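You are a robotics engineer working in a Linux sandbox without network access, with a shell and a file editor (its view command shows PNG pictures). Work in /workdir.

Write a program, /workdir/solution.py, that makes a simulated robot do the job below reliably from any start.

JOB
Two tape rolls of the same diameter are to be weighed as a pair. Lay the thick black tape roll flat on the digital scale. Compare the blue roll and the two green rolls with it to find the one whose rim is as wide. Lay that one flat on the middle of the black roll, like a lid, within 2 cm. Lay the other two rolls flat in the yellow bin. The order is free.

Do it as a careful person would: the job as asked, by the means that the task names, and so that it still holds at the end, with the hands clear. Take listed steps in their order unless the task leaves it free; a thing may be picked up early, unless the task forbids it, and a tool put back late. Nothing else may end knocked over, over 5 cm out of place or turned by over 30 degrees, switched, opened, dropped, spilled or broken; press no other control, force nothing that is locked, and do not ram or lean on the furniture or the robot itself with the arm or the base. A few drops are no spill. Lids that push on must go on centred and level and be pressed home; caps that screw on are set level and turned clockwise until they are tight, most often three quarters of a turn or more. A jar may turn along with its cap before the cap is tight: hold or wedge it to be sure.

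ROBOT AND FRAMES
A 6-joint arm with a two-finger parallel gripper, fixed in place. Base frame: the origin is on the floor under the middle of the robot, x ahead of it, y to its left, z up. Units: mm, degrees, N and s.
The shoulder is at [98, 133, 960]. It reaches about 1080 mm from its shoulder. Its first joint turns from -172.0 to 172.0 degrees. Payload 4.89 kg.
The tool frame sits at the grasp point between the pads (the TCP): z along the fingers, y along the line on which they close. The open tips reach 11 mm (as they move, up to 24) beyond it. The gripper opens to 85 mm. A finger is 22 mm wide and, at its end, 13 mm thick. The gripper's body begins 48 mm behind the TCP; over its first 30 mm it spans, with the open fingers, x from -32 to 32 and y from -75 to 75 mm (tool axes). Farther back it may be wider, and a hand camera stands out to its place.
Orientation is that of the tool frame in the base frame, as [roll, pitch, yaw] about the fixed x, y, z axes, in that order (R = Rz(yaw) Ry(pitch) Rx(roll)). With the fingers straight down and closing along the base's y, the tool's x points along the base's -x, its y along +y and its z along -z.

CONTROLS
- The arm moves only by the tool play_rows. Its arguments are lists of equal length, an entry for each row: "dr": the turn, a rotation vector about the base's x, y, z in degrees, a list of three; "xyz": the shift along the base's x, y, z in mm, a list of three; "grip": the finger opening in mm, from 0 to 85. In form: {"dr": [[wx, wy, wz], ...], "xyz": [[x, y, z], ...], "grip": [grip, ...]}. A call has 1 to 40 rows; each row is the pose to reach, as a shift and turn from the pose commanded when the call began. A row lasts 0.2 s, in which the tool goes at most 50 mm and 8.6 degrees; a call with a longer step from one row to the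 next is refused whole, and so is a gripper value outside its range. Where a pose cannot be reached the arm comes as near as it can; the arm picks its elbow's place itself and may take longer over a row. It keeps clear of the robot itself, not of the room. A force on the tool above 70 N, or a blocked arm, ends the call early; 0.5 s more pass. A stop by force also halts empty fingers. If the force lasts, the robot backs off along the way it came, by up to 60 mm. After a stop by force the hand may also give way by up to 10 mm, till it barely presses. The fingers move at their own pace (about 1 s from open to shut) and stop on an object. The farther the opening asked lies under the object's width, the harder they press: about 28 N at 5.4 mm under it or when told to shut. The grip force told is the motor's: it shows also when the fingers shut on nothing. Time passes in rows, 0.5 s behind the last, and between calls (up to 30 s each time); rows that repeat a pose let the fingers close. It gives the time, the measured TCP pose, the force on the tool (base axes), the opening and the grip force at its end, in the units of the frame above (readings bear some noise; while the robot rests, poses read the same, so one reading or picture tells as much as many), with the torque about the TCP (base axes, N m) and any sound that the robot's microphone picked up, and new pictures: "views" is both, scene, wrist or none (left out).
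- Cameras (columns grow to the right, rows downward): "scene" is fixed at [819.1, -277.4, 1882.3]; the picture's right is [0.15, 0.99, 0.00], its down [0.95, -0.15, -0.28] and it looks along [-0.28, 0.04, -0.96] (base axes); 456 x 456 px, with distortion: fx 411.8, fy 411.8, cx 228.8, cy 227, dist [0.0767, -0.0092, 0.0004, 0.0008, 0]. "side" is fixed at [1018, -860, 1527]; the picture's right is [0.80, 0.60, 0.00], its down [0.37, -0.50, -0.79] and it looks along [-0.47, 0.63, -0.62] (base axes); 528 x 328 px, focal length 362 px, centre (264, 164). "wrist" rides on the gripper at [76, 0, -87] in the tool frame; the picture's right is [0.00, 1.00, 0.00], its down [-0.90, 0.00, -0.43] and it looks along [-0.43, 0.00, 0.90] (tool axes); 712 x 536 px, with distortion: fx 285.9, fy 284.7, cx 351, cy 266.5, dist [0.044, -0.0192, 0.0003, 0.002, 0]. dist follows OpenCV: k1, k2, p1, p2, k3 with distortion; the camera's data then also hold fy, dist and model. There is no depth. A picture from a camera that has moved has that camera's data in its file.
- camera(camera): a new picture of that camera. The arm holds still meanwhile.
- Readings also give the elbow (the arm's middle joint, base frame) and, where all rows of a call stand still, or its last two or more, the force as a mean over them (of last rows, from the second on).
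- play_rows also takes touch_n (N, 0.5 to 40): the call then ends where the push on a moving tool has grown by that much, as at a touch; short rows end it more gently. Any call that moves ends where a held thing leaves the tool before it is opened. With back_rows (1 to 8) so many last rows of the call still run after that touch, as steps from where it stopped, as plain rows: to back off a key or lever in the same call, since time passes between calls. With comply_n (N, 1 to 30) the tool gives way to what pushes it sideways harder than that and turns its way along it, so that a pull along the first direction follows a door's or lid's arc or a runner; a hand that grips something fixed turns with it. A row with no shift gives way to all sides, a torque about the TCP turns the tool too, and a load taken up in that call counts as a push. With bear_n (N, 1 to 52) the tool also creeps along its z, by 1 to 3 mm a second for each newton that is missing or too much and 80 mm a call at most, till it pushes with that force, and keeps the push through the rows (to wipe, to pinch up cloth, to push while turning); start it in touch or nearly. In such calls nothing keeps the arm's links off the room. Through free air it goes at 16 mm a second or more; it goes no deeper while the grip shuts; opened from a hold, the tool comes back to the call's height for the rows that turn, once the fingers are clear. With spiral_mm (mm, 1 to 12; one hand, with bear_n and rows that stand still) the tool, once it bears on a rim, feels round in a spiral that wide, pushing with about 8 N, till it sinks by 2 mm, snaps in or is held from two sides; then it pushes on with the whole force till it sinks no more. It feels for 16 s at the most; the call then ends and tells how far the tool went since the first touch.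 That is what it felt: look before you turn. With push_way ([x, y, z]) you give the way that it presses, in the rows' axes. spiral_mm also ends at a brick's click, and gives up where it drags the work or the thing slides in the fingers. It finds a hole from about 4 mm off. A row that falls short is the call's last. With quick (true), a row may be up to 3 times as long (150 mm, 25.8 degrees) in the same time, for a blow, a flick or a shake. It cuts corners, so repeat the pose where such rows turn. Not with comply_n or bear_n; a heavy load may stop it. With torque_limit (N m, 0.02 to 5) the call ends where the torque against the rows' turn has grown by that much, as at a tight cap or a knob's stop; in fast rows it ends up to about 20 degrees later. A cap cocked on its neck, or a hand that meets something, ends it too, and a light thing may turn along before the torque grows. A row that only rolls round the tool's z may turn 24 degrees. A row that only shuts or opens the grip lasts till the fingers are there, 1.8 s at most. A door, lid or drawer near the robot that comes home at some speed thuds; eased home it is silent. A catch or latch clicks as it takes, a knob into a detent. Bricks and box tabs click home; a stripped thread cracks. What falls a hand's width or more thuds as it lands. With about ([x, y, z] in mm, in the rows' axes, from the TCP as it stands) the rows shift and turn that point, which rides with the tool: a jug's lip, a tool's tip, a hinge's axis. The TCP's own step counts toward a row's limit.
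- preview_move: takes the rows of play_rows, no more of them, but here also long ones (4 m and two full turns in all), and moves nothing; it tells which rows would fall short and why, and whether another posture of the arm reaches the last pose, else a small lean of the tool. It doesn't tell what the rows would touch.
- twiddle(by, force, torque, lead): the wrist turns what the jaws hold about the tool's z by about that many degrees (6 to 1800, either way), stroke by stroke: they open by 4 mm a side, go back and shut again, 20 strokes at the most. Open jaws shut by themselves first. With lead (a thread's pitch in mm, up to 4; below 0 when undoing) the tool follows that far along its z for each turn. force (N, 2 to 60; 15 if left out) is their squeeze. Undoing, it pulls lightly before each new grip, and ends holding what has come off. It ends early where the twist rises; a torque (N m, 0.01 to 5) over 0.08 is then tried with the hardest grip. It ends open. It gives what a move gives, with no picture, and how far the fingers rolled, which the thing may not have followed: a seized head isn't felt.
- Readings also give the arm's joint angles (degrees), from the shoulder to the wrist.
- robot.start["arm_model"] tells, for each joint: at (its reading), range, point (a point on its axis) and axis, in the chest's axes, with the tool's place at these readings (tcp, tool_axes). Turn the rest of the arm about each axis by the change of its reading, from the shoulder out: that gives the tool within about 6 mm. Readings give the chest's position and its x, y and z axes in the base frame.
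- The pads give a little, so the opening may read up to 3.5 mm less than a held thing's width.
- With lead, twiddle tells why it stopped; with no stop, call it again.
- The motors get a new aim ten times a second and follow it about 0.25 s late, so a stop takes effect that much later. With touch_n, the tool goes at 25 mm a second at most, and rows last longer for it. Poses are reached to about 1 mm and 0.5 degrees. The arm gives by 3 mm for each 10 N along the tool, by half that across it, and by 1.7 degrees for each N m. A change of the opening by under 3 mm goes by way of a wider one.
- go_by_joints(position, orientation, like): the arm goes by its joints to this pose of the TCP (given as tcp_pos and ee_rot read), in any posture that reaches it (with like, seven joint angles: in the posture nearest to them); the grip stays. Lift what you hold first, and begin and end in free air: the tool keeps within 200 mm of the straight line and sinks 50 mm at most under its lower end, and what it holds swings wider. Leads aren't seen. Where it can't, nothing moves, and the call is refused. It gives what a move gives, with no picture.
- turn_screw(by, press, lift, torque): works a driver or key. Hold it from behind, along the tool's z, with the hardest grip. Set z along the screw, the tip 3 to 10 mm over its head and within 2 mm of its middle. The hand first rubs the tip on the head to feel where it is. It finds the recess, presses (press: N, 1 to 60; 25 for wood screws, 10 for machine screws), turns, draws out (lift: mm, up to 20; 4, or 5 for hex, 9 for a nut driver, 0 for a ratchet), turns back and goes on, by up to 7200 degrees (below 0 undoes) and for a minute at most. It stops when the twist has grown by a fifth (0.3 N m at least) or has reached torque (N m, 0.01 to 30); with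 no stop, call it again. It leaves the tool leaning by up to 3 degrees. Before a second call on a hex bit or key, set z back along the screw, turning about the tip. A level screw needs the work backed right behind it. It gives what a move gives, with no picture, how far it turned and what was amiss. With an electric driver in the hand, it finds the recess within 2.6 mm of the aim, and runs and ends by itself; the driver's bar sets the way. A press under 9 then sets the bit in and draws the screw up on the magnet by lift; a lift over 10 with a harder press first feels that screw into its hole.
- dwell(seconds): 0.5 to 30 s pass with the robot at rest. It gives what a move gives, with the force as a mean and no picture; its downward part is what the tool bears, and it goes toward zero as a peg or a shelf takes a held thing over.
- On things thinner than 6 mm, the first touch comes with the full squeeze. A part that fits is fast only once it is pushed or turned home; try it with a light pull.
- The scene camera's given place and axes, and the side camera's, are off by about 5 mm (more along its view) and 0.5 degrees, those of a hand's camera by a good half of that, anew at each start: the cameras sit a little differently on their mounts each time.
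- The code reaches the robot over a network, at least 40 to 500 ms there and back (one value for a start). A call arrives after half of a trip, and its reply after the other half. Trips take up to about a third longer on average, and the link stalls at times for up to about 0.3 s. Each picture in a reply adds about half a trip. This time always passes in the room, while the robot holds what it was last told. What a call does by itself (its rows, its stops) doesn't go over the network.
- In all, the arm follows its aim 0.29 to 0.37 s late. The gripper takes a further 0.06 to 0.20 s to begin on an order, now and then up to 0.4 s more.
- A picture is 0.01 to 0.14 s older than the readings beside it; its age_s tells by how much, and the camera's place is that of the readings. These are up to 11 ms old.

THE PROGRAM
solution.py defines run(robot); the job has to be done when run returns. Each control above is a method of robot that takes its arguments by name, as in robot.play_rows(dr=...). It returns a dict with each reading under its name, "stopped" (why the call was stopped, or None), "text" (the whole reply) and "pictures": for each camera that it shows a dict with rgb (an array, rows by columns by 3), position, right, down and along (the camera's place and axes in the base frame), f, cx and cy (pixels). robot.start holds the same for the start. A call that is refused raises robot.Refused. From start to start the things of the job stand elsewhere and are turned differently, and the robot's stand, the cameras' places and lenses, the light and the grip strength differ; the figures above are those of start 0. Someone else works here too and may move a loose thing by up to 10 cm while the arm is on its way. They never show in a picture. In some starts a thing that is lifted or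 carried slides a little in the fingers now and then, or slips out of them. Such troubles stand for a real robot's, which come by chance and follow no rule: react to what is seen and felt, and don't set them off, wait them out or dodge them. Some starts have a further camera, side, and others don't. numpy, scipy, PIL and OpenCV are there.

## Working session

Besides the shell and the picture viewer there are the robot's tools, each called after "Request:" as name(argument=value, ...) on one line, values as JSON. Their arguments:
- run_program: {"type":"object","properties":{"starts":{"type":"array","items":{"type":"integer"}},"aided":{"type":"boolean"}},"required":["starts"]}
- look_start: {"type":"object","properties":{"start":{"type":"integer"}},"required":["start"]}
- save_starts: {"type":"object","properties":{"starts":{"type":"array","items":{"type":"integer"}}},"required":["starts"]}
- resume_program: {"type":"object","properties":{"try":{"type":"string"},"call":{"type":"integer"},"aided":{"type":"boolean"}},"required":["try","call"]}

Start 0 reads:
clock: 0.0
tcp_pos: [491.2, 16.6, 1192.3]
ee_rot: [180.0, 0.0, -179.9]
wrist_force: [-0.1, -0.1, 0.0]
moment: [0.02, -0.01, 0.03]
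grip_width: 85.1
grasp_force: 0.0
joint angles: [-15.9, -10.5, 0.0, 92.3, 81.8, 90.0, -15.9]
elbow: [-15.1, 28.2, 1378.2]
chest position: [0.2, -0.1, 960.1]
chest axes: [[1.0, 0.0004, 0.0], [-0.0004, 1.0, 0.0], [0.0, 0.0, 1.0]]
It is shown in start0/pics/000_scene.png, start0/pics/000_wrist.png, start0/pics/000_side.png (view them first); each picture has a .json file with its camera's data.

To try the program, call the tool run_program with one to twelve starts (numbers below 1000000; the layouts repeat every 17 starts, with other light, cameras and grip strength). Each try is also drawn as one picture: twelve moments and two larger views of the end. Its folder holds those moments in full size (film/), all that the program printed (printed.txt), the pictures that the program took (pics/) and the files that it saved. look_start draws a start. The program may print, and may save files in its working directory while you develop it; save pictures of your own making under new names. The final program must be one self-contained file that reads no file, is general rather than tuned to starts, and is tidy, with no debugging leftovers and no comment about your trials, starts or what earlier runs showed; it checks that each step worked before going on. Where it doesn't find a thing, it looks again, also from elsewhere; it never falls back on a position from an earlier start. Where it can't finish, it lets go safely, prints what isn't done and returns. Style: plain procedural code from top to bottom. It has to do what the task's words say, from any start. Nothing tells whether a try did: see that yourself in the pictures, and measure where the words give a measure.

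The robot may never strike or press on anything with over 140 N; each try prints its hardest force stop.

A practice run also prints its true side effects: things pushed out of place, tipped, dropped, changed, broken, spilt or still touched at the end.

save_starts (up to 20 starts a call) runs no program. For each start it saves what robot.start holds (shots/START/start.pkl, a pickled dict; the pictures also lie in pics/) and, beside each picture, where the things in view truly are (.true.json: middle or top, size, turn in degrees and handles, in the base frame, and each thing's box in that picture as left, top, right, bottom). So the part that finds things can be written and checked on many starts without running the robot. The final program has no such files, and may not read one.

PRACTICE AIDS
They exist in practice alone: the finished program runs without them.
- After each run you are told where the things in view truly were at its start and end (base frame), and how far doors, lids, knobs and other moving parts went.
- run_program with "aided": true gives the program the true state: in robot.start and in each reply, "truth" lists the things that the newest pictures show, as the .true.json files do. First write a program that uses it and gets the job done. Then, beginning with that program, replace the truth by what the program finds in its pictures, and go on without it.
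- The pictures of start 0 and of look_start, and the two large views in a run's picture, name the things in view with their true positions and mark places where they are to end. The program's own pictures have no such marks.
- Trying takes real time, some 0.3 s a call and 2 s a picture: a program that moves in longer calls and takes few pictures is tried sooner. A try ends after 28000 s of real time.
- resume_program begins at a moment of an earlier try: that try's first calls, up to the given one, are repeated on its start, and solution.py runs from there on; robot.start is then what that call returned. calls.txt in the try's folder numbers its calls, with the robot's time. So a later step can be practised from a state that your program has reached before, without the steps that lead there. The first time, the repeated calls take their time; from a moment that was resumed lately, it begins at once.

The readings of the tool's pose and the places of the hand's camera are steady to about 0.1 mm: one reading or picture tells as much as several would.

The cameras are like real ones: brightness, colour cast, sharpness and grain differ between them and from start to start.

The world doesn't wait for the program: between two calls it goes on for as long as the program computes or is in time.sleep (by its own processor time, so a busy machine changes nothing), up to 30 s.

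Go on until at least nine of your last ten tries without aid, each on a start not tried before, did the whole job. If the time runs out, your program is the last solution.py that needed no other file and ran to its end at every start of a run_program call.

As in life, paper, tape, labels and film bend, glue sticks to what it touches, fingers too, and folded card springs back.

```bash
cd /workdir && ls -laR . | head -50 && cat start0/pics/*.json; nproc; free -g; python3 -c "import cv2, scipy, numpy, sys; print(cv2.__version__, scipy.__version__, numpy.__version__, sys.version)"
```

```text
.:
total 16
drwxr-xr-x  4 agent agent 4096 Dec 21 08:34 .
drwxr-xr-x 22 root  root  4096 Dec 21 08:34 ..
drwxr-xr-x  2 agent agent 4096 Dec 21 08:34 pics
drwxr-xr-x  3 agent agent 4096 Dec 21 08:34 start0

./pics:
total 8
drwxr-xr-x 2 agent agent 4096 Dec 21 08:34 .
drwxr-xr-x 4 agent agent 4096 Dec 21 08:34 ..

./start0:
total 12
drwxr-xr-x 3 agent agent 4096 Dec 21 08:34 .
drwxr-xr-x 4 agent agent 4096 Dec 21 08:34 ..
drwxr-xr-x 2 agent agent 4096 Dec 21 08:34 pics

./start0/pics:
total 964
drwxr-xr-x 2 agent agent   4096 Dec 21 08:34 .
drwxr-xr-x 3 agent agent   4096 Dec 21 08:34 ..
-rw-r--r-- 1 agent agent    273 Jan  1  1970 000_scene.json
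-rw-r--r-- 1 agent agent 277760 Jan  1  1970 000_scene.png
-rw-r--r-- 1 agent agent    197 Jan  1  1970 000_side.json
-rw-r--r-- 1 agent agent 222485 Jan  1  1970 000_side.png
-rw-r--r-- 1 agent agent    268 Jan  1  1970 000_wrist.json
-rw-r--r-- 1 agent agent 462203 Jan  1  1970 000_wrist.png
{"position": [819.1, -277.4, 1882.3], "right": [0.1512, 0.9885, 0.0], "down": [0.9483, -0.1451, -0.2822], "along": [-0.279, 0.0427, -0.9594], "f": 411.8, "cx": 228.8, "cy": 227.0, "fy": 411.8, "dist": [0.0767, -0.0092, 0.0004, 0.0008, 0], "model": "radial", "age_s": 0.078}{"position": [1018.0, -860.0, 1527.0], "right": [0.8018, 0.5976, 0.0], "down": [0.3692, -0.4954, -0.7863], "along": [-0.4699, 0.6305, -0.6179], "f": 362.4, "cx": 264.0, "cy": 164.0, "age_s": 0.111}{"position": [415.8, 17.1, 1279.1], "right": [-0.0024, 1.0, 0.0014], "down": [0.9029, 0.0016, 0.4299], "along": [0.4299, 0.0023, -0.9029], "f": 285.9, "cx": 351.0, "cy": 266.5, "fy": 284.7, "dist": [0.044, -0.0192, 0.0003, 0.002, 0], "model": "radial", "age_s": 0.085}2
               total        used        free      shared  buff/cache   available
Mem:               3           0           3           0           0           3
Swap:              0           0           0
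4.12.0 1.16.1 2.3.5 3.13.15 (main, Aug  5 2026, 12:25:43) [GCC 15.3.0]
```

View /workdir/start0/pics/000_scene.png

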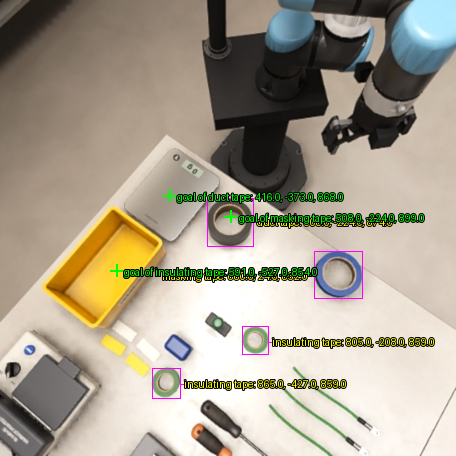

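View /workdir/start0/pics/000_wrist.png

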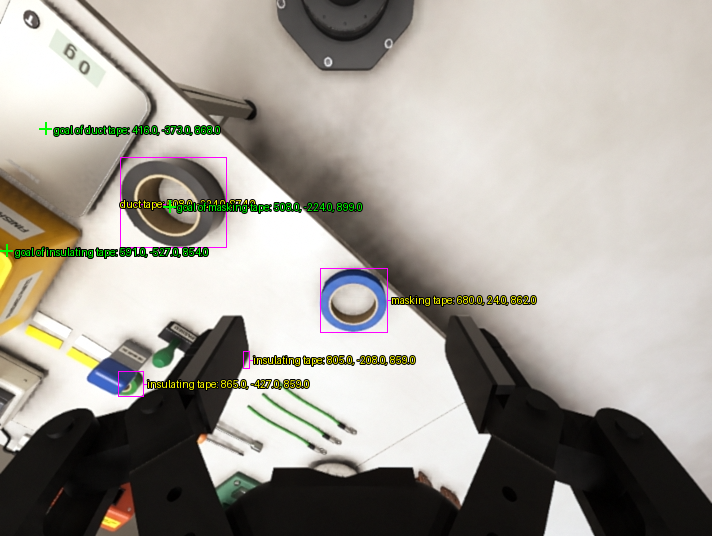

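View /workdir/start0/pics/000_side.png

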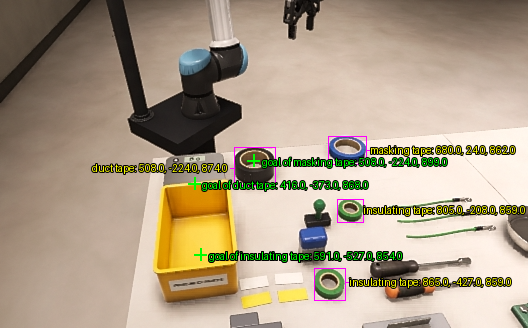

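Request:
save_starts(starts=[0,1,2,3,4,5,6,7,8,9,10,11,12,13,14,15,16,17,18,19])

```text
shots/0: start.pkl, pics/000_scene.true.json, pics/000_wrist.true.json, pics/000_side.true.json
shots/1: start.pkl, pics/000_scene.true.json, pics/000_wrist.true.json, pics/000_side.true.json
shots/2: start.pkl, pics/000_scene.true.json, pics/000_wrist.true.json, pics/000_side.true.json
shots/3: start.pkl, pics/000_scene.true.json, pics/000_wrist.true.json, pics/000_side.true.json
shots/4: start.pkl, pics/000_scene.true.json, pics/000_wrist.true.json, pics/000_side.true.json
shots/5: start.pkl, pics/000_scene.true.json, pics/000_wrist.true.json, pics/000_side.true.json
shots/6: start.pkl, pics/000_scene.true.json, pics/000_wrist.true.json, pics/000_side.true.json
shots/7: start.pkl, pics/000_scene.true.json, pics/000_wrist.true.json, pics/000_side.true.json
shots/8: start.pkl, pics/000_scene.true.json, pics/000_wrist.true.json, pics/000_side.true.json
shots/9: start.pkl, pics/000_scene.true.json, pics/000_wrist.true.json, pics/000_side.true.json
shots/10: start.pkl, pics/000_scene.true.json, pics/000_wrist.true.json, pics/000_side.true.json
shots/11: start.pkl, pics/000_scene.true.json, pics/000_wrist.true.json, pics/000_side.true.json
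shots/12: start.pkl, pics/000_scene.true.json, pics/000_wrist.true.json, pics/000_side.true.json
shots/13: start.pkl, pics/000_scene.true.json, pics/000_wrist.true.json, pics/000_side.true.json
shots/14: start.pkl, pics/000_scene.true.json, pics/000_wrist.true.json, pics/000_side.true.json
shots/15: start.pkl, pics/000_scene.true.json, pics/000_wrist.true.json, pics/000_side.true.json
shots/16: start.pkl, pics/000_scene.true.json, pics/000_wrist.true.json, pics/000_side.true.json
shots/17: start.pkl, pics/000_scene.true.json, pics/000_wrist.true.json, pics/000_side.true.json
shots/18: start.pkl, pics/000_scene.true.json, pics/000_wrist.true.json, pics/000_side.true.json
shots/19: start.pkl, pics/000_scene.true.json, pics/000_wrist.true.json, pics/000_side.true.json
```

```bash
cd /workdir && ls shots/0 shots/0/pics shots/1/pics; cat shots/0/pics/000_scene.true.json; echo; python3 -c "
import pickle
d=pickle.load(open('shots/0/start.pkl','rb'))
for k,v in d.items():
    if k=='pictures':
        for c,p in v.items(): print(c,{a:(b if a!='rgb' else b.shape) for a,b in p.items()})
    else: print(k,repr(v))
"
```

```text
shots/0:
pics
start.pkl

shots/0/pics:
000_scene.json
000_scene.png
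000_scene.true.json
000_side.json
000_side.png
000_side.true.json
000_wrist.json
000_wrist.png
000_wrist.true.json

shots/1/pics:
000_scene.json
000_scene.png
000_scene.true.json
000_side.json
000_side.png
000_side.true.json
000_wrist.json
000_wrist.png
000_wrist.true.json
{"time_s": 0.0, "things": [{"name": "duct tape", "centre": [508.0, -224.0, 874.0], "size": [115.0, 115.0, 48.0], "yaw": 28.0, "tilt": 0, "foot_top_z": [850.0, 898.0], "box": [207, 198, 253, 246]}, {"name": "digital scale pan", "top": [416.0, -373.0, 868.0], "size": [146.0, 140.0], "yaw": -135.0}, {"name": "masking tape", "centre": [680.0, 24.0, 862.0], "size": [112.0, 112.0, 25.0], "yaw": -33.0, "tilt": 0, "foot_top_z": [850.0, 875.0], "box": [314, 251, 362, 298]}, {"name": "insulating tape", "centre": [805.0, -208.0, 859.0], "size": [62.0, 62.0, 19.0], "yaw": -162.0, "tilt": 0, "foot_top_z": [850.0, 869.0], "box": [242, 326, 268, 354]}, {"name": "done bin", "top": [591.0, -527.0, 854.0], "size": [142.0, 227.0], "yaw": 45.0}, {"name": "insulating tape", "centre": [865.0, -427.0, 859.0], "size": [62.0, 62.0, 19.0], "yaw": -127.0, "tilt": 0, "foot_top_z": [850.0, 869.0], "box": [152, 368, 180, 398]}]}
stopped None
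text 'clock: 0.0\ntcp_pos: [491.2, 16.6, 1192.3]\nee_rot: [180.0, 0.0, -179.9]\nwrist_force: [-0.1, -0.1, 0.0]\nmoment: [0.02, -0.01, 0.03]\ngrip_width: 85.1\ngrasp_force: 0.0\njoint angles: [-15.9, -10.5, 0.0, 92.3, 81.8, 90.0, -15.9]\nelbow: [-15.1, 28.2, 1378.2]\nchest position: [0.2, -0.1, 960.1]\nchest axes: [[1.0, 0.0004, 0.0], [-0.0004, 1.0, 0.0], [0.0, 0.0, 1.0]]'
clock 0.0
tcp_pos [491.2, 16.6, 1192.3]
ee_rot [180.0, 0.0, -179.9]
wrist_force [-0.1, -0.1, 0.0]
moment [0.02, -0.01, 0.03]
grip_width 85.1
grasp_force 0.0
joint angles [-15.9, -10.5, 0.0, 92.3, 81.8, 90.0, -15.9]
elbow [-15.1, 28.2, 1378.2]
chest position [0.2, -0.1, 960.1]
chest axes [[1.0, 0.0004, 0.0], [-0.0004, 1.0, 0.0], [0.0, 0.0, 1.0]]
scene {'position': array([ 819.1, -277.4, 1882.3]), 'right': array([0.1512, 0.9885, 0.    ]), 'down': array([ 0.9483, -0.1451, -0.2822]), 'along': array([-0.279 ,  0.0427, -0.9594]), 'f': 411.8, 'cx': 228.8, 'cy': 227.0, 'fy': 411.8, 'dist': array([ 0.0767, -0.0092,  0.0004,  0.0008,  0.    ]), 'model': 'radial', 'age_s': 0.078, 'rgb': (456, 456, 3)}
wrist {'position': array([ 415.8,   17.1, 1279.1]), 'right': array([-0.0024,  1.    ,  0.0014]), 'down': array([0.9029, 0.0016, 0.4299]), 'along': array([ 0.4299,  0.0023, -0.9029]), 'f': 285.9, 'cx': 351.0, 'cy': 266.5, 'fy': 284.7, 'dist': array([ 0.044 , -0.0192,  0.0003,  0.002 ,  0.    ]), 'model': 'radial', 'age_s': 0.085, 'rgb': (536, 712, 3)}
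side {'position': array([1018., -860., 1527.]), 'right': array([0.8018, 0.5976, 0.    ]), 'down': array([ 0.3692, -0.4954, -0.7863]), 'along': array([-0.4699,  0.6305, -0.6179]), 'f': 362.4, 'cx': 264.0, 'cy': 164.0, 'age_s': 0.111, 'rgb': (328, 528, 3)}
arm_model {'at': [-15.88, -10.55, 0.0, 92.28, 81.77, 90.02, -15.92], 'range': [[-170.0, 170.0], [-95.0, 112.0], [0.0, 0.0], [2.0, 164.0], [-66.0, 273.0], [-170.0, 170.0], [-175.0, 175.0]], 'point': [[60.0, 0.0, 0.0], [97.8, 132.7, 0.0], [97.8, 132.7, 0.0], [-12.9, 28.0, 417.8], [360.2, -78.1, 474.2], [395.0, 44.0, 474.2], [491.2, 16.6, 374.2]], 'axis': [[0.0, 0.0, 1.0], [0.2737, 0.9618, 0.0], [0.0, 0.0, 0.0], [0.2737, 0.9618, 0.0], [-0.2737, -0.9618, 0.0], [-0.9618, 0.2737, -0.0006], [0.0005, -0.0004, -1.0]], 'slides': [False, False, False, False, False, False, False], 'tcp': [491.3, 16.5, 232.2], 'tool_axes': [[-1.0, -0.0007, -0.0005], [-0.0007, 1.0, -0.0004], [0.0005, -0.0004, -1.0]]}
```

```bash
cd /workdir && python3 -c "
import pickle,json
for s in range(20):
    d=pickle.load(open(f'shots/{s}/start.pkl','rb'))
    print(s,d['tcp_pos'],d['ee_rot'],list(d['pictures']),[ (p['rgb'].shape,p['f']) for p in d['pictures'].values()], d['pictures']['scene']['position'],d['pictures']['scene']['along'])
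    t=json.load(open(f'shots/{s}/pics/000_scene.true.json'))
    for x in (t if isinstance(t,list) else t.get('things',t)):
        print('    ',x)
"
```

```text
0 [491.2, 16.6, 1192.3] [180.0, 0.0, -179.9] ['scene', 'wrist', 'side'] [((456, 456, 3), 411.8), ((536, 712, 3), 285.9), ((328, 528, 3), 362.4)] [ 819.1 -277.4 1882.3] [-0.279   0.0427 -0.9594]
     {'name': 'duct tape', 'centre': [508.0, -224.0, 874.0], 'size': [115.0, 115.0, 48.0], 'yaw': 28.0, 'tilt': 0, 'foot_top_z': [850.0, 898.0], 'box': [207, 198, 253, 246]}
     {'name': 'digital scale pan', 'top': [416.0, -373.0, 868.0], 'size': [146.0, 140.0], 'yaw': -135.0}
     {'name': 'masking tape', 'centre': [680.0, 24.0, 862.0], 'size': [112.0, 112.0, 25.0], 'yaw': -33.0, 'tilt': 0, 'foot_top_z': [850.0, 875.0], 'box': [314, 251, 362, 298]}
     {'name': 'insulating tape', 'centre': [805.0, -208.0, 859.0], 'size': [62.0, 62.0, 19.0], 'yaw': -162.0, 'tilt': 0, 'foot_top_z': [850.0, 869.0], 'box': [242, 326, 268, 354]}
     {'name': 'done bin', 'top': [591.0, -527.0, 854.0], 'size': [142.0, 227.0], 'yaw': 45.0}
     {'name': 'insulating tape', 'centre': [865.0, -427.0, 859.0], 'size': [62.0, 62.0, 19.0], 'yaw': -127.0, 'tilt': 0, 'foot_top_z': [850.0, 869.0], 'box': [152, 368, 180, 398]}
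1 [352.5, -413.8, 1217.1] [-180.0, 0.0, 180.0] ['scene', 'wrist', 'side'] [((456, 456, 3), 460.3), ((536, 712, 3), 285.9), ((328, 528, 3), 365.5)] [ 659.2 -412.1 1935. ] [-0.0845  0.0705 -0.9939]
     {'name': 'duct tape', 'centre': [625.0, -205.0, 874.0], 'size': [115.0, 115.0, 48.0], 'yaw': -134.0, 'tilt': 0, 'foot_top_z': [850.0, 898.0], 'box': [259, 178, 312, 232]}
     {'name': 'digital scale pan', 'top': [345.0, -444.0, 868.0], 'size': [146.0, 140.0], 'yaw': -135.0}
     {'name': 'masking tape', 'centre': [732.0, -50.0, 862.0], 'size': [112.0, 112.0, 25.0], 'yaw': -55.0, 'tilt': 0, 'foot_top_z': [850.0, 875.0], 'box': [339, 174, 391, 223]}
     {'name': 'insulating tape', 'centre': [743.0, -290.0, 859.0], 'size': [62.0, 62.0, 19.0], 'yaw': 82.0, 'tilt': 0, 'foot_top_z': [850.0, 869.0], 'box': [276, 256, 304, 283]}
     {'name': 'done bin', 'top': [482.0, -655.0, 854.0], 'size': [142.0, 227.0], 'yaw': -153.0}
     {'name': 'insulating tape', 'centre': [821.0, -528.0, 859.0], 'size': [62.0, 62.0, 19.0], 'yaw': -101.0, 'tilt': 0, 'foot_top_z': [850.0, 869.0], 'box': [219, 350, 247, 380]}
     {'name': 'digital scale', 'centre': [333.0, -431.0, 859.0], 'size': [170.0, 220.0, 18.0], 'yaw': -135.0, 'tilt': 0, 'foot_top_z': [850.0, 868.0], 'box': [88, 126, 170, 223]}
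     {'name': 'digital scale tare button', 'centre': [233.0, -409.0, 869.0], 'handles': [[233.0, -409.0, 871.0]], 'moves': 'slides', 'axis': [0.0, 0.0, -1.0], 'now': -0.0, 'shut_open': [0.0, 2.0], 'box': [105, 132, 113, 140]}
     {'name': 'finished parts bin', 'centre': [482.0, -655.0, 905.0], 'size': [150.0, 235.0, 110.0], 'yaw': -153.0, 'tilt': 0, 'foot_top_z': [850.0, 960.0], 'box': [20, 220, 144, 356]}
2 [533.0, -174.3, 1136.9] [180.0, 0.1, -180.0] ['scene', 'wrist', 'side'] [((456, 456, 3), 428.1), ((536, 712, 3), 285.9), ((328, 528, 3), 394.2)] [ 381.4 -579.9 1820.6] [ 0.0051  0.3105 -0.9505]
     {'name': 'duct tape', 'centre': [481.0, -305.0, 874.0], 'size': [115.0, 115.0, 48.0], 'yaw': 62.0, 'tilt': 0, 'foot_top_z': [850.0, 898.0], 'box': [247, 212, 300, 266]}
     {'name': 'digital scale pan', 'top': [310.0, -409.0, 868.0], 'size': [146.0, 140.0], 'yaw': -135.0}
     {'name': 'masking tape', 'centre': [506.0, -73.0, 862.0], 'size': [112.0, 112.0, 25.0], 'yaw': 153.0, 'tilt': 0, 'foot_top_z': [850.0, 875.0], 'box': [254, 128, 301, 174]}
     {'name': 'insulating tape', 'centre': [587.0, -507.0, 859.0], 'size': [62.0, 62.0, 19.0], 'yaw': 129.0, 'tilt': 0, 'foot_top_z': [850.0, 869.0], 'box': [312, 314, 343, 345]}
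     {'name': 'done bin', 'top': [467.0, -622.0, 854.0], 'size': [142.0, 227.0], 'yaw': 45.0}
     {'name': 'insulating tape', 'centre': [695.0, -170.0, 859.0], 'size': [62.0, 62.0, 19.0], 'yaw': 33.0, 'tilt': 0, 'foot_top_z': [850.0, 869.0], 'box': [344, 172, 373, 198]}
     {'name': 'pre-inked stamp', 'centre': [651.0, -325.0, 889.0], 'size': [62.0, 30.0, 78.0], 'yaw': -135.0, 'tilt': 0, 'foot_top_z': [850.0, 928.0], 'box': [334, 233, 361, 262]}
     {'name': 'date stamp', 'centre': [690.0, -420.0, 891.0], 'size': [58.0, 38.0, 82.0], 'yaw': -135.0, 'tilt': 0, 'foot_top_z': [850.0, 932.0], 'box': [356, 269, 393, 302]}
     {'name': 'earth lead', 'centre': [835.0, -107.0, 853.0], 'corners': [[895.0, -45.0, 854.0], [895.0, -45.0, 854.0], [772.0, -164.0, 853.0], [772.0, -164.0, 853.0]], 'top_z': 854.0, 'box': [389, 136, 435, 184]}
     {'name': 'digital scale', 'centre': [297.0, -396.0, 859.0], 'size': [170.0, 220.0, 18.0], 'yaw': -135.0, 'tilt': 0, 'foot_top_z': [850.0, 868.0], 'box': [135, 227, 251, 342]}
     {'name': 'earth lead', 'centre': [871.0, -142.0, 853.0], 'corners': [[930.0, -81.0, 854.0], [930.0, -81.0, 854.0], [808.0, -199.0, 853.0], [808.0, -199.0, 853.0]], 'top_z': 854.0, 'box': [406, 148, 452, 197]}
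3 [446.8, 24.4, 1198.4] [180.0, 0.0, -179.9] ['scene', 'wrist', 'side'] [((456, 456, 3), 497.6), ((536, 712, 3), 285.9), ((328, 528, 3), 306.2)] [ 522.7 -138.4 1887.3] [-0.0553 -0.21   -0.9761]
     {'name': 'duct tape', 'centre': [461.0, -294.0, 874.0], 'size': [115.0, 115.0, 48.0], 'yaw': -167.0, 'tilt': 0, 'foot_top_z': [850.0, 898.0], 'box': [210, 229, 267, 288]}
     {'name': 'digital scale pan', 'top': [381.0, -479.0, 868.0], 'size': [146.0, 140.0], 'yaw': -135.0}
     {'name': 'masking tape', 'centre': [745.0, -119.0, 862.0], 'size': [112.0, 112.0, 25.0], 'yaw': -103.0, 'tilt': 0, 'foot_top_z': [850.0, 875.0], 'box': [90, 353, 152, 415]}
     {'name': 'insulating tape', 'centre': [655.0, -560.0, 859.0], 'size': [62.0, 62.0, 19.0], 'yaw': 175.0, 'tilt': 0, 'foot_top_z': [850.0, 869.0], 'box': [103, 150, 134, 181]}
     {'name': 'done bin', 'top': [565.0, -688.0, 854.0], 'size': [142.0, 227.0], 'yaw': -131.0}
     {'name': 'insulating tape', 'centre': [745.0, -292.0, 859.0], 'size': [62.0, 62.0, 19.0], 'yaw': 41.0, 'tilt': 0, 'foot_top_z': [850.0, 869.0], 'box': [86, 281, 119, 313]}
4 [417.1, -373.9, 1168.5] [-180.0, 0.0, 180.0] ['scene', 'wrist', 'side'] [((456, 456, 3), 409.7), ((536, 712, 3), 285.9), ((328, 528, 3), 310.5)] [ 927.3 -191.7 1868.1] [-0.3572 -0.0745 -0.9311]
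     {'name': 'duct tape', 'centre': [566.0, -104.0, 874.0], 'size': [115.0, 115.0, 48.0], 'yaw': 162.0, 'tilt': 0, 'foot_top_z': [850.0, 898.0], 'box': [265, 221, 313, 269]}
     {'name': 'digital scale pan', 'top': [416.0, -373.0, 868.0], 'size': [146.0, 140.0], 'yaw': -135.0}
     {'name': 'masking tape', 'centre': [797.0, 43.0, 862.0], 'size': [112.0, 112.0, 25.0], 'yaw': 81.0, 'tilt': 0, 'foot_top_z': [850.0, 875.0], 'box': [310, 325, 361, 376]}
     {'name': 'insulating tape', 'centre': [603.0, -400.0, 859.0], 'size': [62.0, 62.0, 19.0], 'yaw': 147.0, 'tilt': 0, 'foot_top_z': [850.0, 869.0], 'box': [162, 225, 187, 250]}
     {'name': 'done bin', 'top': [573.0, -587.0, 854.0], 'size': [142.0, 227.0], 'yaw': 45.0}
     {'name': 'insulating tape', 'centre': [726.0, -226.0, 859.0], 'size': [62.0, 62.0, 19.0], 'yaw': 149.0, 'tilt': 0, 'foot_top_z': [850.0, 869.0], 'box': [217, 284, 242, 310]}
     {'name': 'digital scale', 'centre': [403.0, -360.0, 859.0], 'size': [170.0, 220.0, 18.0], 'yaw': -135.0, 'tilt': 0, 'foot_top_z': [850.0, 868.0], 'box': [159, 137, 253, 215]}
     {'name': 'digital scale tare button', 'centre': [303.0, -339.0, 869.0], 'handles': [[303.0, -339.0, 871.0]], 'moves': 'slides', 'axis': [0.0, 0.0, -1.0], 'now': -0.0, 'shut_open': [0.0, 2.0], 'box': [218, 142, 224, 148]}
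     {'name': 'finished parts bin', 'centre': [573.0, -587.0, 905.0], 'size': [150.0, 235.0, 110.0], 'yaw': 45.0, 'tilt': 0, 'foot_top_z': [850.0, 960.0], 'box': [39, 153, 161, 259]}
5 [217.6, -516.4, 1179.5] [-180.0, 0.0, -180.0] ['scene', 'wrist', 'side'] [((456, 456, 3), 382.4), ((536, 712, 3), 285.9), ((328, 528, 3), 364.7)] [ 509.3 -361.7 1872.9] [ 1.0e-04 -4.9e-03 -1.0e+00]
     {'name': 'duct tape', 'centre': [556.0, -261.0, 874.0], 'size': [115.0, 115.0, 48.0], 'yaw': 35.0, 'tilt': 0, 'foot_top_z': [850.0, 898.0], 'box': [190, 162, 235, 208]}
     {'name': 'digital scale pan', 'top': [416.0, -444.0, 868.0], 'size': [146.0, 140.0], 'yaw': -135.0}
     {'name': 'masking tape', 'centre': [702.0, -148.0, 862.0], 'size': [112.0, 112.0, 25.0], 'yaw': 41.0, 'tilt': 0, 'foot_top_z': [850.0, 875.0], 'box': [199, 94, 243, 139]}
     {'name': 'insulating tape', 'centre': [597.0, -417.0, 859.0], 'size': [62.0, 62.0, 19.0], 'yaw': 52.0, 'tilt': 0, 'foot_top_z': [850.0, 869.0], 'box': [253, 204, 278, 228]}
     {'name': 'done bin', 'top': [574.0, -681.0, 854.0], 'size': [142.0, 227.0], 'yaw': 31.0}
     {'name': 'insulating tape', 'centre': [878.0, -279.0, 859.0], 'size': [62.0, 62.0, 19.0], 'yaw': -133.0, 'tilt': 0, 'foot_top_z': [850.0, 869.0], 'box': [290, 91, 316, 117]}
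     {'name': 'digital scale tare button', 'centre': [304.0, -409.0, 869.0], 'handles': [[304.0, -409.0, 871.0]], 'moves': 'slides', 'axis': [0.0, 0.0, -1.0], 'now': -0.0, 'shut_open': [0.0, 2.0], 'box': [183, 289, 189, 297]}
     {'name': 'digital scale', 'centre': [403.0, -431.0, 859.0], 'size': [170.0, 220.0, 18.0], 'yaw': -135.0, 'tilt': 0, 'foot_top_z': [850.0, 868.0], 'box': [177, 240, 260, 304]}
6 [457.6, -323.7, 1225.4] [180.0, 0.0, 180.0] ['scene', 'wrist', 'side'] [((456, 456, 3), 431.3), ((536, 712, 3), 285.9), ((328, 528, 3), 427.8)] [ 786.3   49.4 1845.9] [-0.23   -0.2631 -0.9369]
     {'name': 'duct tape', 'centre': [519.0, -287.0, 874.0], 'size': [115.0, 115.0, 48.0], 'yaw': 86.0, 'tilt': 0, 'foot_top_z': [850.0, 898.0], 'box': [199, 177, 246, 228]}
     {'name': 'digital scale pan', 'top': [416.0, -444.0, 868.0], 'size': [146.0, 140.0], 'yaw': -135.0}
     {'name': 'masking tape', 'centre': [770.0, -3.0, 862.0], 'size': [112.0, 112.0, 25.0], 'yaw': 80.0, 'tilt': 0, 'foot_top_z': [850.0, 875.0], 'box': [194, 337, 247, 392]}
     {'name': 'insulating tape', 'centre': [641.0, -410.0, 859.0], 'size': [62.0, 62.0, 19.0], 'yaw': -127.0, 'tilt': 0, 'foot_top_z': [850.0, 869.0], 'box': [140, 187, 167, 213]}
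     {'name': 'done bin', 'top': [565.0, -577.0, 854.0], 'size': [142.0, 227.0], 'yaw': -41.0}
     {'name': 'insulating tape', 'centre': [731.0, -221.0, 859.0], 'size': [62.0, 62.0, 19.0], 'yaw': 107.0, 'tilt': 0, 'foot_top_z': [850.0, 869.0], 'box': [159, 264, 187, 293]}
     {'name': 'digital scale', 'centre': [403.0, -431.0, 859.0], 'size': [170.0, 220.0, 18.0], 'yaw': -135.0, 'tilt': 0, 'foot_top_z': [850.0, 868.0], 'box': [175, 109, 262, 170]}
     {'name': 'digital scale tare button', 'centre': [304.0, -409.0, 869.0], 'handles': [[304.0, -409.0, 871.0]], 'moves': 'slides', 'axis': [0.0, 0.0, -1.0], 'now': -0.0, 'shut_open': [0.0, 2.0], 'box': [250, 119, 257, 125]}
     {'name': 'finished parts bin', 'centre': [565.0, -577.0, 905.0], 'size': [150.0, 235.0, 110.0], 'yaw': -41.0, 'tilt': 0, 'foot_top_z': [850.0, 960.0], 'box': [90, 74, 168, 180]}
7 [526.9, -191.3, 1174.1] [180.0, 0.0, 180.0] ['scene', 'wrist', 'side'] [((456, 456, 3), 405.1), ((536, 712, 3), 285.9), ((328, 528, 3), 399.5)] [ 647.  -525.7 1876.9] [-0.0985  0.1635 -0.9816]
     {'name': 'duct tape', 'centre': [516.0, -205.0, 874.0], 'size': [115.0, 115.0, 48.0], 'yaw': 43.0, 'tilt': 0, 'foot_top_z': [850.0, 898.0], 'box': [227, 142, 274, 192]}
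     {'name': 'digital scale pan', 'top': [381.0, -409.0, 868.0], 'size': [146.0, 140.0], 'yaw': -135.0}
     {'name': 'masking tape', 'centre': [667.0, -10.0, 862.0], 'size': [112.0, 112.0, 25.0], 'yaw': 100.0, 'tilt': 0, 'foot_top_z': [850.0, 875.0], 'box': [314, 113, 360, 158]}
     {'name': 'insulating tape', 'centre': [675.0, -198.0, 859.0], 'size': [62.0, 62.0, 19.0], 'yaw': 77.0, 'tilt': 0, 'foot_top_z': [850.0, 869.0], 'box': [292, 185, 317, 210]}
     {'name': 'done bin', 'top': [572.0, -599.0, 854.0], 'size': [142.0, 227.0], 'yaw': -142.0}
     {'name': 'insulating tape', 'centre': [866.0, -292.0, 859.0], 'size': [62.0, 62.0, 19.0], 'yaw': 141.0, 'tilt': 0, 'foot_top_z': [850.0, 869.0], 'box': [340, 254, 368, 280]}
     {'name': 'pre-inked stamp', 'centre': [721.0, -325.0, 889.0], 'size': [62.0, 30.0, 78.0], 'yaw': -135.0, 'tilt': 0, 'foot_top_z': [850.0, 928.0], 'box': [282, 239, 310, 257]}
     {'name': 'digital scale', 'centre': [368.0, -396.0, 859.0], 'size': [170.0, 220.0, 18.0], 'yaw': -135.0, 'tilt': 0, 'foot_top_z': [850.0, 868.0], 'box': [121, 155, 203, 249]}
     {'name': 'date stamp', 'centre': [760.0, -420.0, 891.0], 'size': [58.0, 38.0, 82.0], 'yaw': -135.0, 'tilt': 0, 'foot_top_z': [850.0, 932.0], 'box': [279, 279, 309, 299]}
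     {'name': 'digital scale tare button', 'centre': [268.0, -374.0, 869.0], 'handles': [[268.0, -374.0, 871.0]], 'moves': 'slides', 'axis': [0.0, 0.0, -1.0], 'now': -0.0, 'shut_open': [0.0, 2.0], 'box': [130, 171, 137, 178]}
8 [559.3, 52.8, 1185.7] [-180.0, 0.0, -179.9] ['scene', 'wrist', 'side'] [((456, 456, 3), 436.2), ((536, 712, 3), 285.9), ((328, 528, 3), 333.0)] [ 774.3 -150.1 1821.4] [-0.3056 -0.1501 -0.9403]
     {'name': 'duct tape', 'centre': [427.0, -195.0, 874.0], 'size': [115.0, 115.0, 48.0], 'yaw': -52.0, 'tilt': 0, 'foot_top_z': [850.0, 898.0], 'box': [252, 200, 305, 253]}
     {'name': 'digital scale pan', 'top': [345.0, -373.0, 868.0], 'size': [146.0, 140.0], 'yaw': -135.0}
     {'name': 'masking tape', 'centre': [640.0, -33.0, 862.0], 'size': [112.0, 112.0, 25.0], 'yaw': -74.0, 'tilt': 0, 'foot_top_z': [850.0, 875.0], 'box': [278, 317, 335, 375]}
     {'name': 'insulating tape', 'centre': [625.0, -417.0, 859.0], 'size': [62.0, 62.0, 19.0], 'yaw': 58.0, 'tilt': 0, 'foot_top_z': [850.0, 869.0], 'box': [138, 247, 167, 276]}
     {'name': 'done bin', 'top': [475.0, -573.0, 854.0], 'size': [142.0, 227.0], 'yaw': 55.0}
     {'name': 'insulating tape', 'centre': [742.0, -126.0, 859.0], 'size': [62.0, 62.0, 19.0], 'yaw': 65.0, 'tilt': 0, 'foot_top_z': [850.0, 869.0], 'box': [230, 354, 260, 386]}
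9 [474.2, 16.4, 1238.5] [180.0, 0.0, -179.9] ['scene', 'wrist', 'side'] [((456, 456, 3), 386.4), ((536, 712, 3), 285.9), ((328, 528, 3), 351.8)] [ 453.  -570.9 1869.6] [ 0.0311  0.2786 -0.9599]
     {'name': 'duct tape', 'centre': [520.0, -173.0, 874.0], 'size': [115.0, 115.0, 48.0], 'yaw': 55.0, 'tilt': 0, 'foot_top_z': [850.0, 898.0], 'box': [217, 165, 260, 210]}
     {'name': 'digital scale pan', 'top': [345.0, -373.0, 868.0], 'size': [146.0, 140.0], 'yaw': -135.0}
     {'name': 'masking tape', 'centre': [740.0, -28.0, 862.0], 'size': [112.0, 112.0, 25.0], 'yaw': 94.0, 'tilt': 0, 'foot_top_z': [850.0, 875.0], 'box': [288, 115, 329, 154]}
     {'name': 'insulating tape', 'centre': [613.0, -467.0, 859.0], 'size': [62.0, 62.0, 19.0], 'yaw': 54.0, 'tilt': 0, 'foot_top_z': [850.0, 869.0], 'box': [275, 279, 300, 304]}
     {'name': 'done bin', 'top': [514.0, -606.0, 854.0], 'size': [142.0, 227.0], 'yaw': -124.0}
     {'name': 'insulating tape', 'centre': [796.0, -428.0, 859.0], 'size': [62.0, 62.0, 19.0], 'yaw': -118.0, 'tilt': 0, 'foot_top_z': [850.0, 869.0], 'box': [342, 257, 368, 282]}
10 [555.0, 76.9, 1172.6] [180.0, 0.0, -179.9] ['scene', 'wrist', 'side'] [((456, 456, 3), 430.8), ((536, 712, 3), 285.9), ((328, 528, 3), 361.0)] [ 857.9  -62.3 1867.4] [-0.3269 -0.1574 -0.9319]
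     {'name': 'duct tape', 'centre': [578.0, -217.0, 874.0], 'size': [115.0, 115.0, 48.0], 'yaw': 34.0, 'tilt': 0, 'foot_top_z': [850.0, 898.0], 'box': [193, 226, 242, 278]}
     {'name': 'digital scale pan', 'top': [381.0, -338.0, 868.0], 'size': [146.0, 140.0], 'yaw': -135.0}
     {'name': 'masking tape', 'centre': [725.0, 25.0, 862.0], 'size': [112.0, 112.0, 25.0], 'yaw': -110.0, 'tilt': 0, 'foot_top_z': [850.0, 875.0], 'box': [260, 329, 313, 383]}
     {'name': 'insulating tape', 'centre': [676.0, -418.0, 859.0], 'size': [62.0, 62.0, 19.0], 'yaw': -173.0, 'tilt': 0, 'foot_top_z': [850.0, 869.0], 'box': [113, 241, 140, 267]}
     {'name': 'done bin', 'top': [538.0, -551.0, 854.0], 'size': [142.0, 227.0], 'yaw': 45.0}
     {'name': 'insulating tape', 'centre': [874.0, -191.0, 859.0], 'size': [62.0, 62.0, 19.0], 'yaw': -151.0, 'tilt': 0, 'foot_top_z': [850.0, 869.0], 'box': [154, 359, 184, 390]}
11 [164.2, -445.4, 1232.6] [-179.9, 0.0, -179.9] ['scene', 'wrist', 'side'] [((456, 456, 3), 410.9), ((536, 712, 3), 285.9), ((328, 528, 3), 408.5)] [ 982.2 -390.4 1921.4] [-0.3965  0.1334 -0.9083]
     {'name': 'duct tape', 'centre': [509.0, -226.0, 874.0], 'size': [115.0, 115.0, 48.0], 'yaw': 142.0, 'tilt': 0, 'foot_top_z': [850.0, 898.0], 'box': [210, 198, 252, 241]}
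     {'name': 'digital scale pan', 'top': [416.0, -444.0, 868.0], 'size': [146.0, 140.0], 'yaw': -135.0}
     {'name': 'masking tape', 'centre': [810.0, 11.0, 862.0], 'size': [112.0, 112.0, 25.0], 'yaw': 1.0, 'tilt': 0, 'foot_top_z': [850.0, 875.0], 'box': [331, 272, 377, 317]}
     {'name': 'insulating tape', 'centre': [869.0, -481.0, 859.0], 'size': [62.0, 62.0, 19.0], 'yaw': -37.0, 'tilt': 0, 'foot_top_z': [850.0, 869.0], 'box': [165, 367, 192, 395]}
     {'name': 'done bin', 'top': [542.0, -599.0, 854.0], 'size': [142.0, 227.0], 'yaw': 136.0}
     {'name': 'insulating tape', 'centre': [797.0, -275.0, 859.0], 'size': [62.0, 62.0, 19.0], 'yaw': -142.0, 'tilt': 0, 'foot_top_z': [850.0, 869.0], 'box': [237, 311, 262, 337]}
     {'name': 'digital scale tare button', 'centre': [304.0, -409.0, 869.0], 'handles': [[304.0, -409.0, 871.0]], 'moves': 'slides', 'axis': [0.0, 0.0, -1.0], 'now': -0.0, 'shut_open': [0.0, 2.0], 'box': [147, 176, 154, 181]}
     {'name': 'digital scale', 'centre': [403.0, -431.0, 859.0], 'size': [170.0, 220.0, 18.0], 'yaw': -135.0, 'tilt': 0, 'foot_top_z': [850.0, 868.0], 'box': [108, 171, 194, 252]}
12 [518.3, -216.6, 1201.8] [-179.9, 0.0, -179.9] ['scene', 'wrist', 'side'] [((456, 456, 3), 406.0), ((536, 712, 3), 285.9), ((328, 528, 3), 372.5)] [ 779.5 -564.5 1853.1] [-0.218   0.2848 -0.9335]
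     {'name': 'duct tape', 'centre': [515.0, -177.0, 874.0], 'size': [115.0, 115.0, 48.0], 'yaw': 47.0, 'tilt': 0, 'foot_top_z': [850.0, 898.0], 'box': [222, 170, 266, 217]}
     {'name': 'digital scale pan', 'top': [381.0, -409.0, 868.0], 'size': [146.0, 140.0], 'yaw': -135.0}
     {'name': 'masking tape', 'centre': [787.0, -30.0, 862.0], 'size': [112.0, 112.0, 25.0], 'yaw': -45.0, 'tilt': 0, 'foot_top_z': [850.0, 875.0], 'box': [338, 191, 385, 234]}
     {'name': 'insulating tape', 'centre': [582.0, -288.0, 859.0], 'size': [62.0, 62.0, 19.0], 'yaw': -77.0, 'tilt': 0, 'foot_top_z': [850.0, 869.0], 'box': [226, 229, 251, 254]}
     {'name': 'done bin', 'top': [543.0, -652.0, 854.0], 'size': [142.0, 227.0], 'yaw': 51.0}
     {'name': 'insulating tape', 'centre': [698.0, -164.0, 859.0], 'size': [62.0, 62.0, 19.0], 'yaw': -180.0, 'tilt': 0, 'foot_top_z': [850.0, 869.0], 'box': [290, 219, 316, 244]}
     {'name': 'pre-inked stamp', 'centre': [721.0, -325.0, 889.0], 'size': [62.0, 30.0, 78.0], 'yaw': -135.0, 'tilt': 0, 'foot_top_z': [850.0, 928.0], 'box': [262, 273, 289, 293]}
     {'name': 'digital scale', 'centre': [368.0, -396.0, 859.0], 'size': [170.0, 220.0, 18.0], 'yaw': -135.0, 'tilt': 0, 'foot_top_z': [850.0, 868.0], 'box': [113, 184, 183, 269]}
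     {'name': 'date stamp', 'centre': [760.0, -420.0, 891.0], 'size': [58.0, 38.0, 82.0], 'yaw': -135.0, 'tilt': 0, 'foot_top_z': [850.0, 932.0], 'box': [253, 313, 281, 336]}
     {'name': 'digital scale tare button', 'centre': [268.0, -374.0, 869.0], 'handles': [[268.0, -374.0, 871.0]], 'moves': 'slides', 'axis': [0.0, 0.0, -1.0], 'now': -0.0, 'shut_open': [0.0, 2.0], 'box': [122, 194, 128, 201]}
13 [472.0, -13.3, 1206.9] [-180.0, 0.0, -179.9] ['scene', 'wrist', 'side'] [((456, 456, 3), 439.4), ((536, 712, 3), 285.9), ((328, 528, 3), 370.7)] [ 391.9 -246.  1863.7] [ 0.1727 -0.041  -0.9841]
     {'name': 'duct tape', 'centre': [567.0, -194.0, 874.0], 'size': [115.0, 115.0, 48.0], 'yaw': 69.0, 'tilt': 0, 'foot_top_z': [850.0, 898.0], 'box': [163, 208, 215, 261]}
     {'name': 'digital scale pan', 'top': [451.0, -409.0, 868.0], 'size': [146.0, 140.0], 'yaw': -135.0}
     {'name': 'masking tape', 'centre': [764.0, -31.0, 862.0], 'size': [112.0, 112.0, 25.0], 'yaw': -127.0, 'tilt': 0, 'foot_top_z': [850.0, 875.0], 'box': [79, 147, 131, 197]}
     {'name': 'insulating tape', 'centre': [733.0, -211.0, 859.0], 'size': [62.0, 62.0, 19.0], 'yaw': 142.0, 'tilt': 0, 'foot_top_z': [850.0, 869.0], 'box': [169, 154, 196, 181]}
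     {'name': 'done bin', 'top': [594.0, -623.0, 854.0], 'size': [142.0, 227.0], 'yaw': 40.0}
     {'name': 'insulating tape', 'centre': [868.0, -100.0, 859.0], 'size': [62.0, 62.0, 19.0], 'yaw': 144.0, 'tilt': 0, 'foot_top_z': [850.0, 869.0], 'box': [111, 111, 140, 139]}
14 [558.1, 53.5, 1162.6] [-180.0, 0.1, 180.0] ['scene', 'wrist', 'side'] [((456, 456, 3), 450.7), ((536, 712, 3), 285.9), ((328, 528, 3), 350.5)] [ 766.3 -426.2 1906.8] [-0.1957  0.1705 -0.9657]
     {'name': 'duct tape', 'centre': [499.0, -259.0, 874.0], 'size': [115.0, 115.0, 48.0], 'yaw': -113.0, 'tilt': 0, 'foot_top_z': [850.0, 898.0], 'box': [186, 190, 234, 241]}
     {'name': 'digital scale pan', 'top': [380.0, -409.0, 868.0], 'size': [146.0, 140.0], 'yaw': -135.0}
     {'name': 'masking tape', 'centre': [777.0, 26.0, 862.0], 'size': [112.0, 112.0, 25.0], 'yaw': -37.0, 'tilt': 0, 'foot_top_z': [850.0, 875.0], 'box': [351, 202, 403, 250]}
     {'name': 'insulating tape', 'centre': [601.0, -369.0, 859.0], 'size': [62.0, 62.0, 19.0], 'yaw': 15.0, 'tilt': 0, 'foot_top_z': [850.0, 869.0], 'box': [190, 264, 217, 292]}
     {'name': 'done bin', 'top': [538.0, -671.0, 854.0], 'size': [142.0, 227.0], 'yaw': 44.0}
     {'name': 'insulating tape', 'centre': [861.0, -264.0, 859.0], 'size': [62.0, 62.0, 19.0], 'yaw': -89.0, 'tilt': 0, 'foot_top_z': [850.0, 869.0], 'box': [298, 320, 328, 348]}
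15 [314.5, -354.9, 1228.0] [-180.0, 0.0, -180.0] ['scene', 'wrist', 'side'] [((456, 456, 3), 554.6), ((536, 712, 3), 285.9), ((328, 528, 3), 450.6)] [ 650.6 -328.4 1841.9] [-0.1386 -0.0403 -0.9895]
     {'name': 'duct tape', 'centre': [521.0, -327.0, 874.0], 'size': [115.0, 115.0, 48.0], 'yaw': -2.0, 'tilt': 0, 'foot_top_z': [850.0, 898.0], 'box': [214, 199, 280, 267]}
     {'name': 'digital scale pan', 'top': [345.0, -444.0, 868.0], 'size': [146.0, 140.0], 'yaw': -135.0}
     {'name': 'masking tape', 'centre': [659.0, -221.0, 862.0], 'size': [112.0, 112.0, 25.0], 'yaw': -77.0, 'tilt': 0, 'foot_top_z': [850.0, 875.0], 'box': [251, 292, 317, 360]}
     {'name': 'insulating tape', 'centre': [612.0, -484.0, 859.0], 'size': [62.0, 62.0, 19.0], 'yaw': 146.0, 'tilt': 0, 'foot_top_z': [850.0, 869.0], 'box': [130, 241, 165, 277]}
     {'name': 'done bin', 'top': [484.0, -594.0, 854.0], 'size': [142.0, 227.0], 'yaw': -47.0}
     {'name': 'insulating tape', 'centre': [759.0, -301.0, 859.0], 'size': [62.0, 62.0, 19.0], 'yaw': 137.0, 'tilt': 0, 'foot_top_z': [850.0, 869.0], 'box': [205, 350, 242, 389]}
     {'name': 'digital scale tare button', 'centre': [233.0, -409.0, 869.0], 'handles': [[233.0, -409.0, 871.0]], 'moves': 'slides', 'axis': [0.0, 0.0, -1.0], 'now': -0.0, 'shut_open': [0.0, 2.0], 'box': [241, 69, 251, 78]}
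     {'name': 'digital scale', 'centre': [332.0, -431.0, 859.0], 'size': [170.0, 220.0, 18.0], 'yaw': -135.0, 'tilt': 0, 'foot_top_z': [850.0, 868.0], 'box': [149, 58, 290, 185]}
     {'name': 'finished parts bin', 'centre': [484.0, -594.0, 905.0], 'size': [150.0, 235.0, 110.0], 'yaw': -47.0, 'tilt': 0, 'foot_top_z': [850.0, 960.0], 'box': [24, 79, 175, 250]}
16 [457.5, 124.6, 1220.2] [-180.0, 0.0, -180.0] ['scene', 'wrist', 'side'] [((456, 456, 3), 551.2), ((536, 712, 3), 285.9), ((328, 528, 3), 283.9)] [ 243.  -188.6 1901.3] [ 0.29   -0.1357 -0.9474]
     {'name': 'duct tape', 'centre': [631.0, -304.0, 874.0], 'size': [115.0, 115.0, 48.0], 'yaw': 55.0, 'tilt': 0, 'foot_top_z': [850.0, 898.0], 'box': [174, 167, 233, 230]}
     {'name': 'digital scale pan', 'top': [416.0, -444.0, 868.0], 'size': [146.0, 140.0], 'yaw': -135.0}
     {'name': 'masking tape', 'centre': [681.0, -112.0, 862.0], 'size': [112.0, 112.0, 25.0], 'yaw': 106.0, 'tilt': 0, 'foot_top_z': [850.0, 875.0], 'box': [75, 189, 135, 247]}
     {'name': 'insulating tape', 'centre': [684.0, -528.0, 859.0], 'size': [62.0, 62.0, 19.0], 'yaw': 65.0, 'tilt': 0, 'foot_top_z': [850.0, 869.0], 'box': [277, 121, 308, 153]}
     {'name': 'done bin', 'top': [573.0, -658.0, 854.0], 'size': [142.0, 227.0], 'yaw': 45.0}
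     {'name': 'insulating tape', 'centre': [819.0, -218.0, 859.0], 'size': [62.0, 62.0, 19.0], 'yaw': 41.0, 'tilt': 0, 'foot_top_z': [850.0, 869.0], 'box': [113, 126, 145, 157]}
17 [388.0, -315.0, 1170.3] [180.0, 0.0, -180.0] ['scene', 'wrist', 'side'] [((456, 456, 3), 603.3), ((536, 712, 3), 285.9), ((328, 528, 3), 419.0)] [ 976.8  -69.2 2187. ] [-0.3126 -0.1749 -0.9336]
     {'name': 'duct tape', 'centre': [508.0, -224.0, 874.0], 'size': [115.0, 115.0, 48.0], 'yaw': 28.0, 'tilt': 0, 'foot_top_z': [850.0, 898.0], 'box': [244, 208, 296, 262]}
     {'name': 'digital scale pan', 'top': [416.0, -373.0, 868.0], 'size': [146.0, 140.0], 'yaw': -135.0}
     {'name': 'masking tape', 'centre': [680.0, 24.0, 862.0], 'size': [112.0, 112.0, 25.0], 'yaw': -33.0, 'tilt': 0, 'foot_top_z': [850.0, 875.0], 'box': [307, 328, 362, 383]}
     {'name': 'insulating tape', 'centre': [805.0, -208.0, 859.0], 'size': [62.0, 62.0, 19.0], 'yaw': -162.0, 'tilt': 0, 'foot_top_z': [850.0, 869.0], 'box': [198, 338, 227, 368]}
     {'name': 'done bin', 'top': [591.0, -527.0, 854.0], 'size': [142.0, 227.0], 'yaw': 45.0}
     {'name': 'insulating tape', 'centre': [865.0, -427.0, 859.0], 'size': [62.0, 62.0, 19.0], 'yaw': -127.0, 'tilt': 0, 'foot_top_z': [850.0, 869.0], 'box': [97, 313, 127, 344]}
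     {'name': 'digital scale', 'centre': [403.0, -360.0, 859.0], 'size': [170.0, 220.0, 18.0], 'yaw': -135.0, 'tilt': 0, 'foot_top_z': [850.0, 868.0], 'box': [189, 137, 292, 217]}
     {'name': 'digital scale tare button', 'centre': [303.0, -339.0, 869.0], 'handles': [[303.0, -339.0, 871.0]], 'moves': 'slides', 'axis': [0.0, 0.0, -1.0], 'now': -0.0, 'shut_open': [0.0, 2.0], 'box': [263, 144, 271, 151]}
     {'name': 'finished parts bin', 'centre': [591.0, -527.0, 905.0], 'size': [150.0, 235.0, 110.0], 'yaw': 45.0, 'tilt': 0, 'foot_top_z': [850.0, 960.0], 'box': [74, 148, 196, 250]}
18 [464.1, -203.1, 1241.9] [-179.9, 0.0, -179.9] ['scene', 'wrist', 'side'] [((456, 456, 3), 387.0), ((536, 712, 3), 285.9), ((328, 528, 3), 450.6)] [ 341.9 -615.8 1878.5] [ 0.1656  0.2478 -0.9546]
     {'name': 'duct tape', 'centre': [625.0, -205.0, 874.0], 'size': [115.0, 115.0, 48.0], 'yaw': -134.0, 'tilt': 0, 'foot_top_z': [850.0, 898.0], 'box': [210, 142, 252, 186]}
     {'name': 'digital scale pan', 'top': [345.0, -444.0, 868.0], 'size': [146.0, 140.0], 'yaw': -135.0}
     {'name': 'masking tape', 'centre': [732.0, -50.0, 862.0], 'size': [112.0, 112.0, 25.0], 'yaw': -55.0, 'tilt': 0, 'foot_top_z': [850.0, 875.0], 'box': [213, 91, 250, 128]}
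     {'name': 'insulating tape', 'centre': [743.0, -290.0, 859.0], 'size': [62.0, 62.0, 19.0], 'yaw': 82.0, 'tilt': 0, 'foot_top_z': [850.0, 869.0], 'box': [271, 157, 293, 180]}
     {'name': 'done bin', 'top': [482.0, -655.0, 854.0], 'size': [142.0, 227.0], 'yaw': -153.0}
     {'name': 'insulating tape', 'centre': [821.0, -528.0, 859.0], 'size': [62.0, 62.0, 19.0], 'yaw': -101.0, 'tilt': 0, 'foot_top_z': [850.0, 869.0], 'box': [343, 206, 368, 230]}
19 [569.6, 97.6, 1143.2] [179.9, 0.1, -180.0] ['scene', 'wrist', 'side'] [((456, 456, 3), 494.1), ((536, 712, 3), 285.9), ((328, 528, 3), 409.8)] [ 637.9 -384.7 1878.4] [-0.2489  0.1041 -0.9629]
     {'name': 'duct tape', 'centre': [481.0, -305.0, 874.0], 'size': [115.0, 115.0, 48.0], 'yaw': 62.0, 'tilt': 0, 'foot_top_z': [850.0, 898.0], 'box': [214, 241, 271, 301]}
     {'name': 'digital scale pan', 'top': [310.0, -409.0, 868.0], 'size': [146.0, 140.0], 'yaw': -135.0}
     {'name': 'masking tape', 'centre': [506.0, -73.0, 862.0], 'size': [112.0, 112.0, 25.0], 'yaw': 153.0, 'tilt': 0, 'foot_top_z': [850.0, 875.0], 'box': [321, 214, 378, 269]}
     {'name': 'insulating tape', 'centre': [587.0, -507.0, 859.0], 'size': [62.0, 62.0, 19.0], 'yaw': 129.0, 'tilt': 0, 'foot_top_z': [850.0, 869.0], 'box': [154, 344, 186, 376]}
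     {'name': 'done bin', 'top': [467.0, -622.0, 854.0], 'size': [142.0, 227.0], 'yaw': 45.0}
     {'name': 'insulating tape', 'centre': [695.0, -170.0, 859.0], 'size': [62.0, 62.0, 19.0], 'yaw': 33.0, 'tilt': 0, 'foot_top_z': [850.0, 869.0], 'box': [331, 328, 364, 361]}
     {'name': 'earth lead', 'centre': [835.0, -107.0, 853.0], 'corners': [[895.0, -45.0, 854.0], [895.0, -45.0, 854.0], [772.0, -164.0, 853.0], [772.0, -164.0, 853.0]], 'top_z': 854.0, 'box': [366, 380, 455, 422]}
```

```bash
cd /workdir && mkdir -p dev && cat > dev/mont.py <<'E'
import pickle,sys,numpy as np,cv2
def mont(ims,cols,out,scale=1):
    h=max(i.shape[0] for i in ims);w=max(i.shape[1] for i in ims)
    rows=(len(ims)+cols-1)//cols
    M=np.zeros((rows*h,cols*w,3),np.uint8)
    for k,i in enumerate(ims): M[k//cols*h:k//cols*h+i.shape[0],k%cols*w:k%cols*w+i.shape[1]]=i
    if scale!=1: M=cv2.resize(M,None,fx=scale,fy=scale,interpolation=cv2.INTER_AREA)
    cv2.imwrite(out,M[...,::-1])
if __name__=='__main__':
    cam=sys.argv[1];ss=list(map(int,sys.argv[4:]))
    ims=[]
    for s in ss:
        d=pickle.load(open(f'shots/{s}/start.pkl','rb'))
        i=np.ascontiguousarray(d['pictures'][cam]['rgb']);cv2.putText(i,str(s),(5,20),0,.7,(255,0,0),2);ims.append(i)
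    mont(ims,int(sys.argv[2]),sys.argv[3])
E
python3 dev/mont.py scene 4 dev/m1.png 0 1 2 3 4 5 6 7 8 9 10 11; python3 dev/mont.py scene 4 dev/m2.png 12 13 14 15 16 17 18 19;  python3 dev/mont.py wrist 2 dev/m3.png 1 2 4 6
```

```text
(no output)
```

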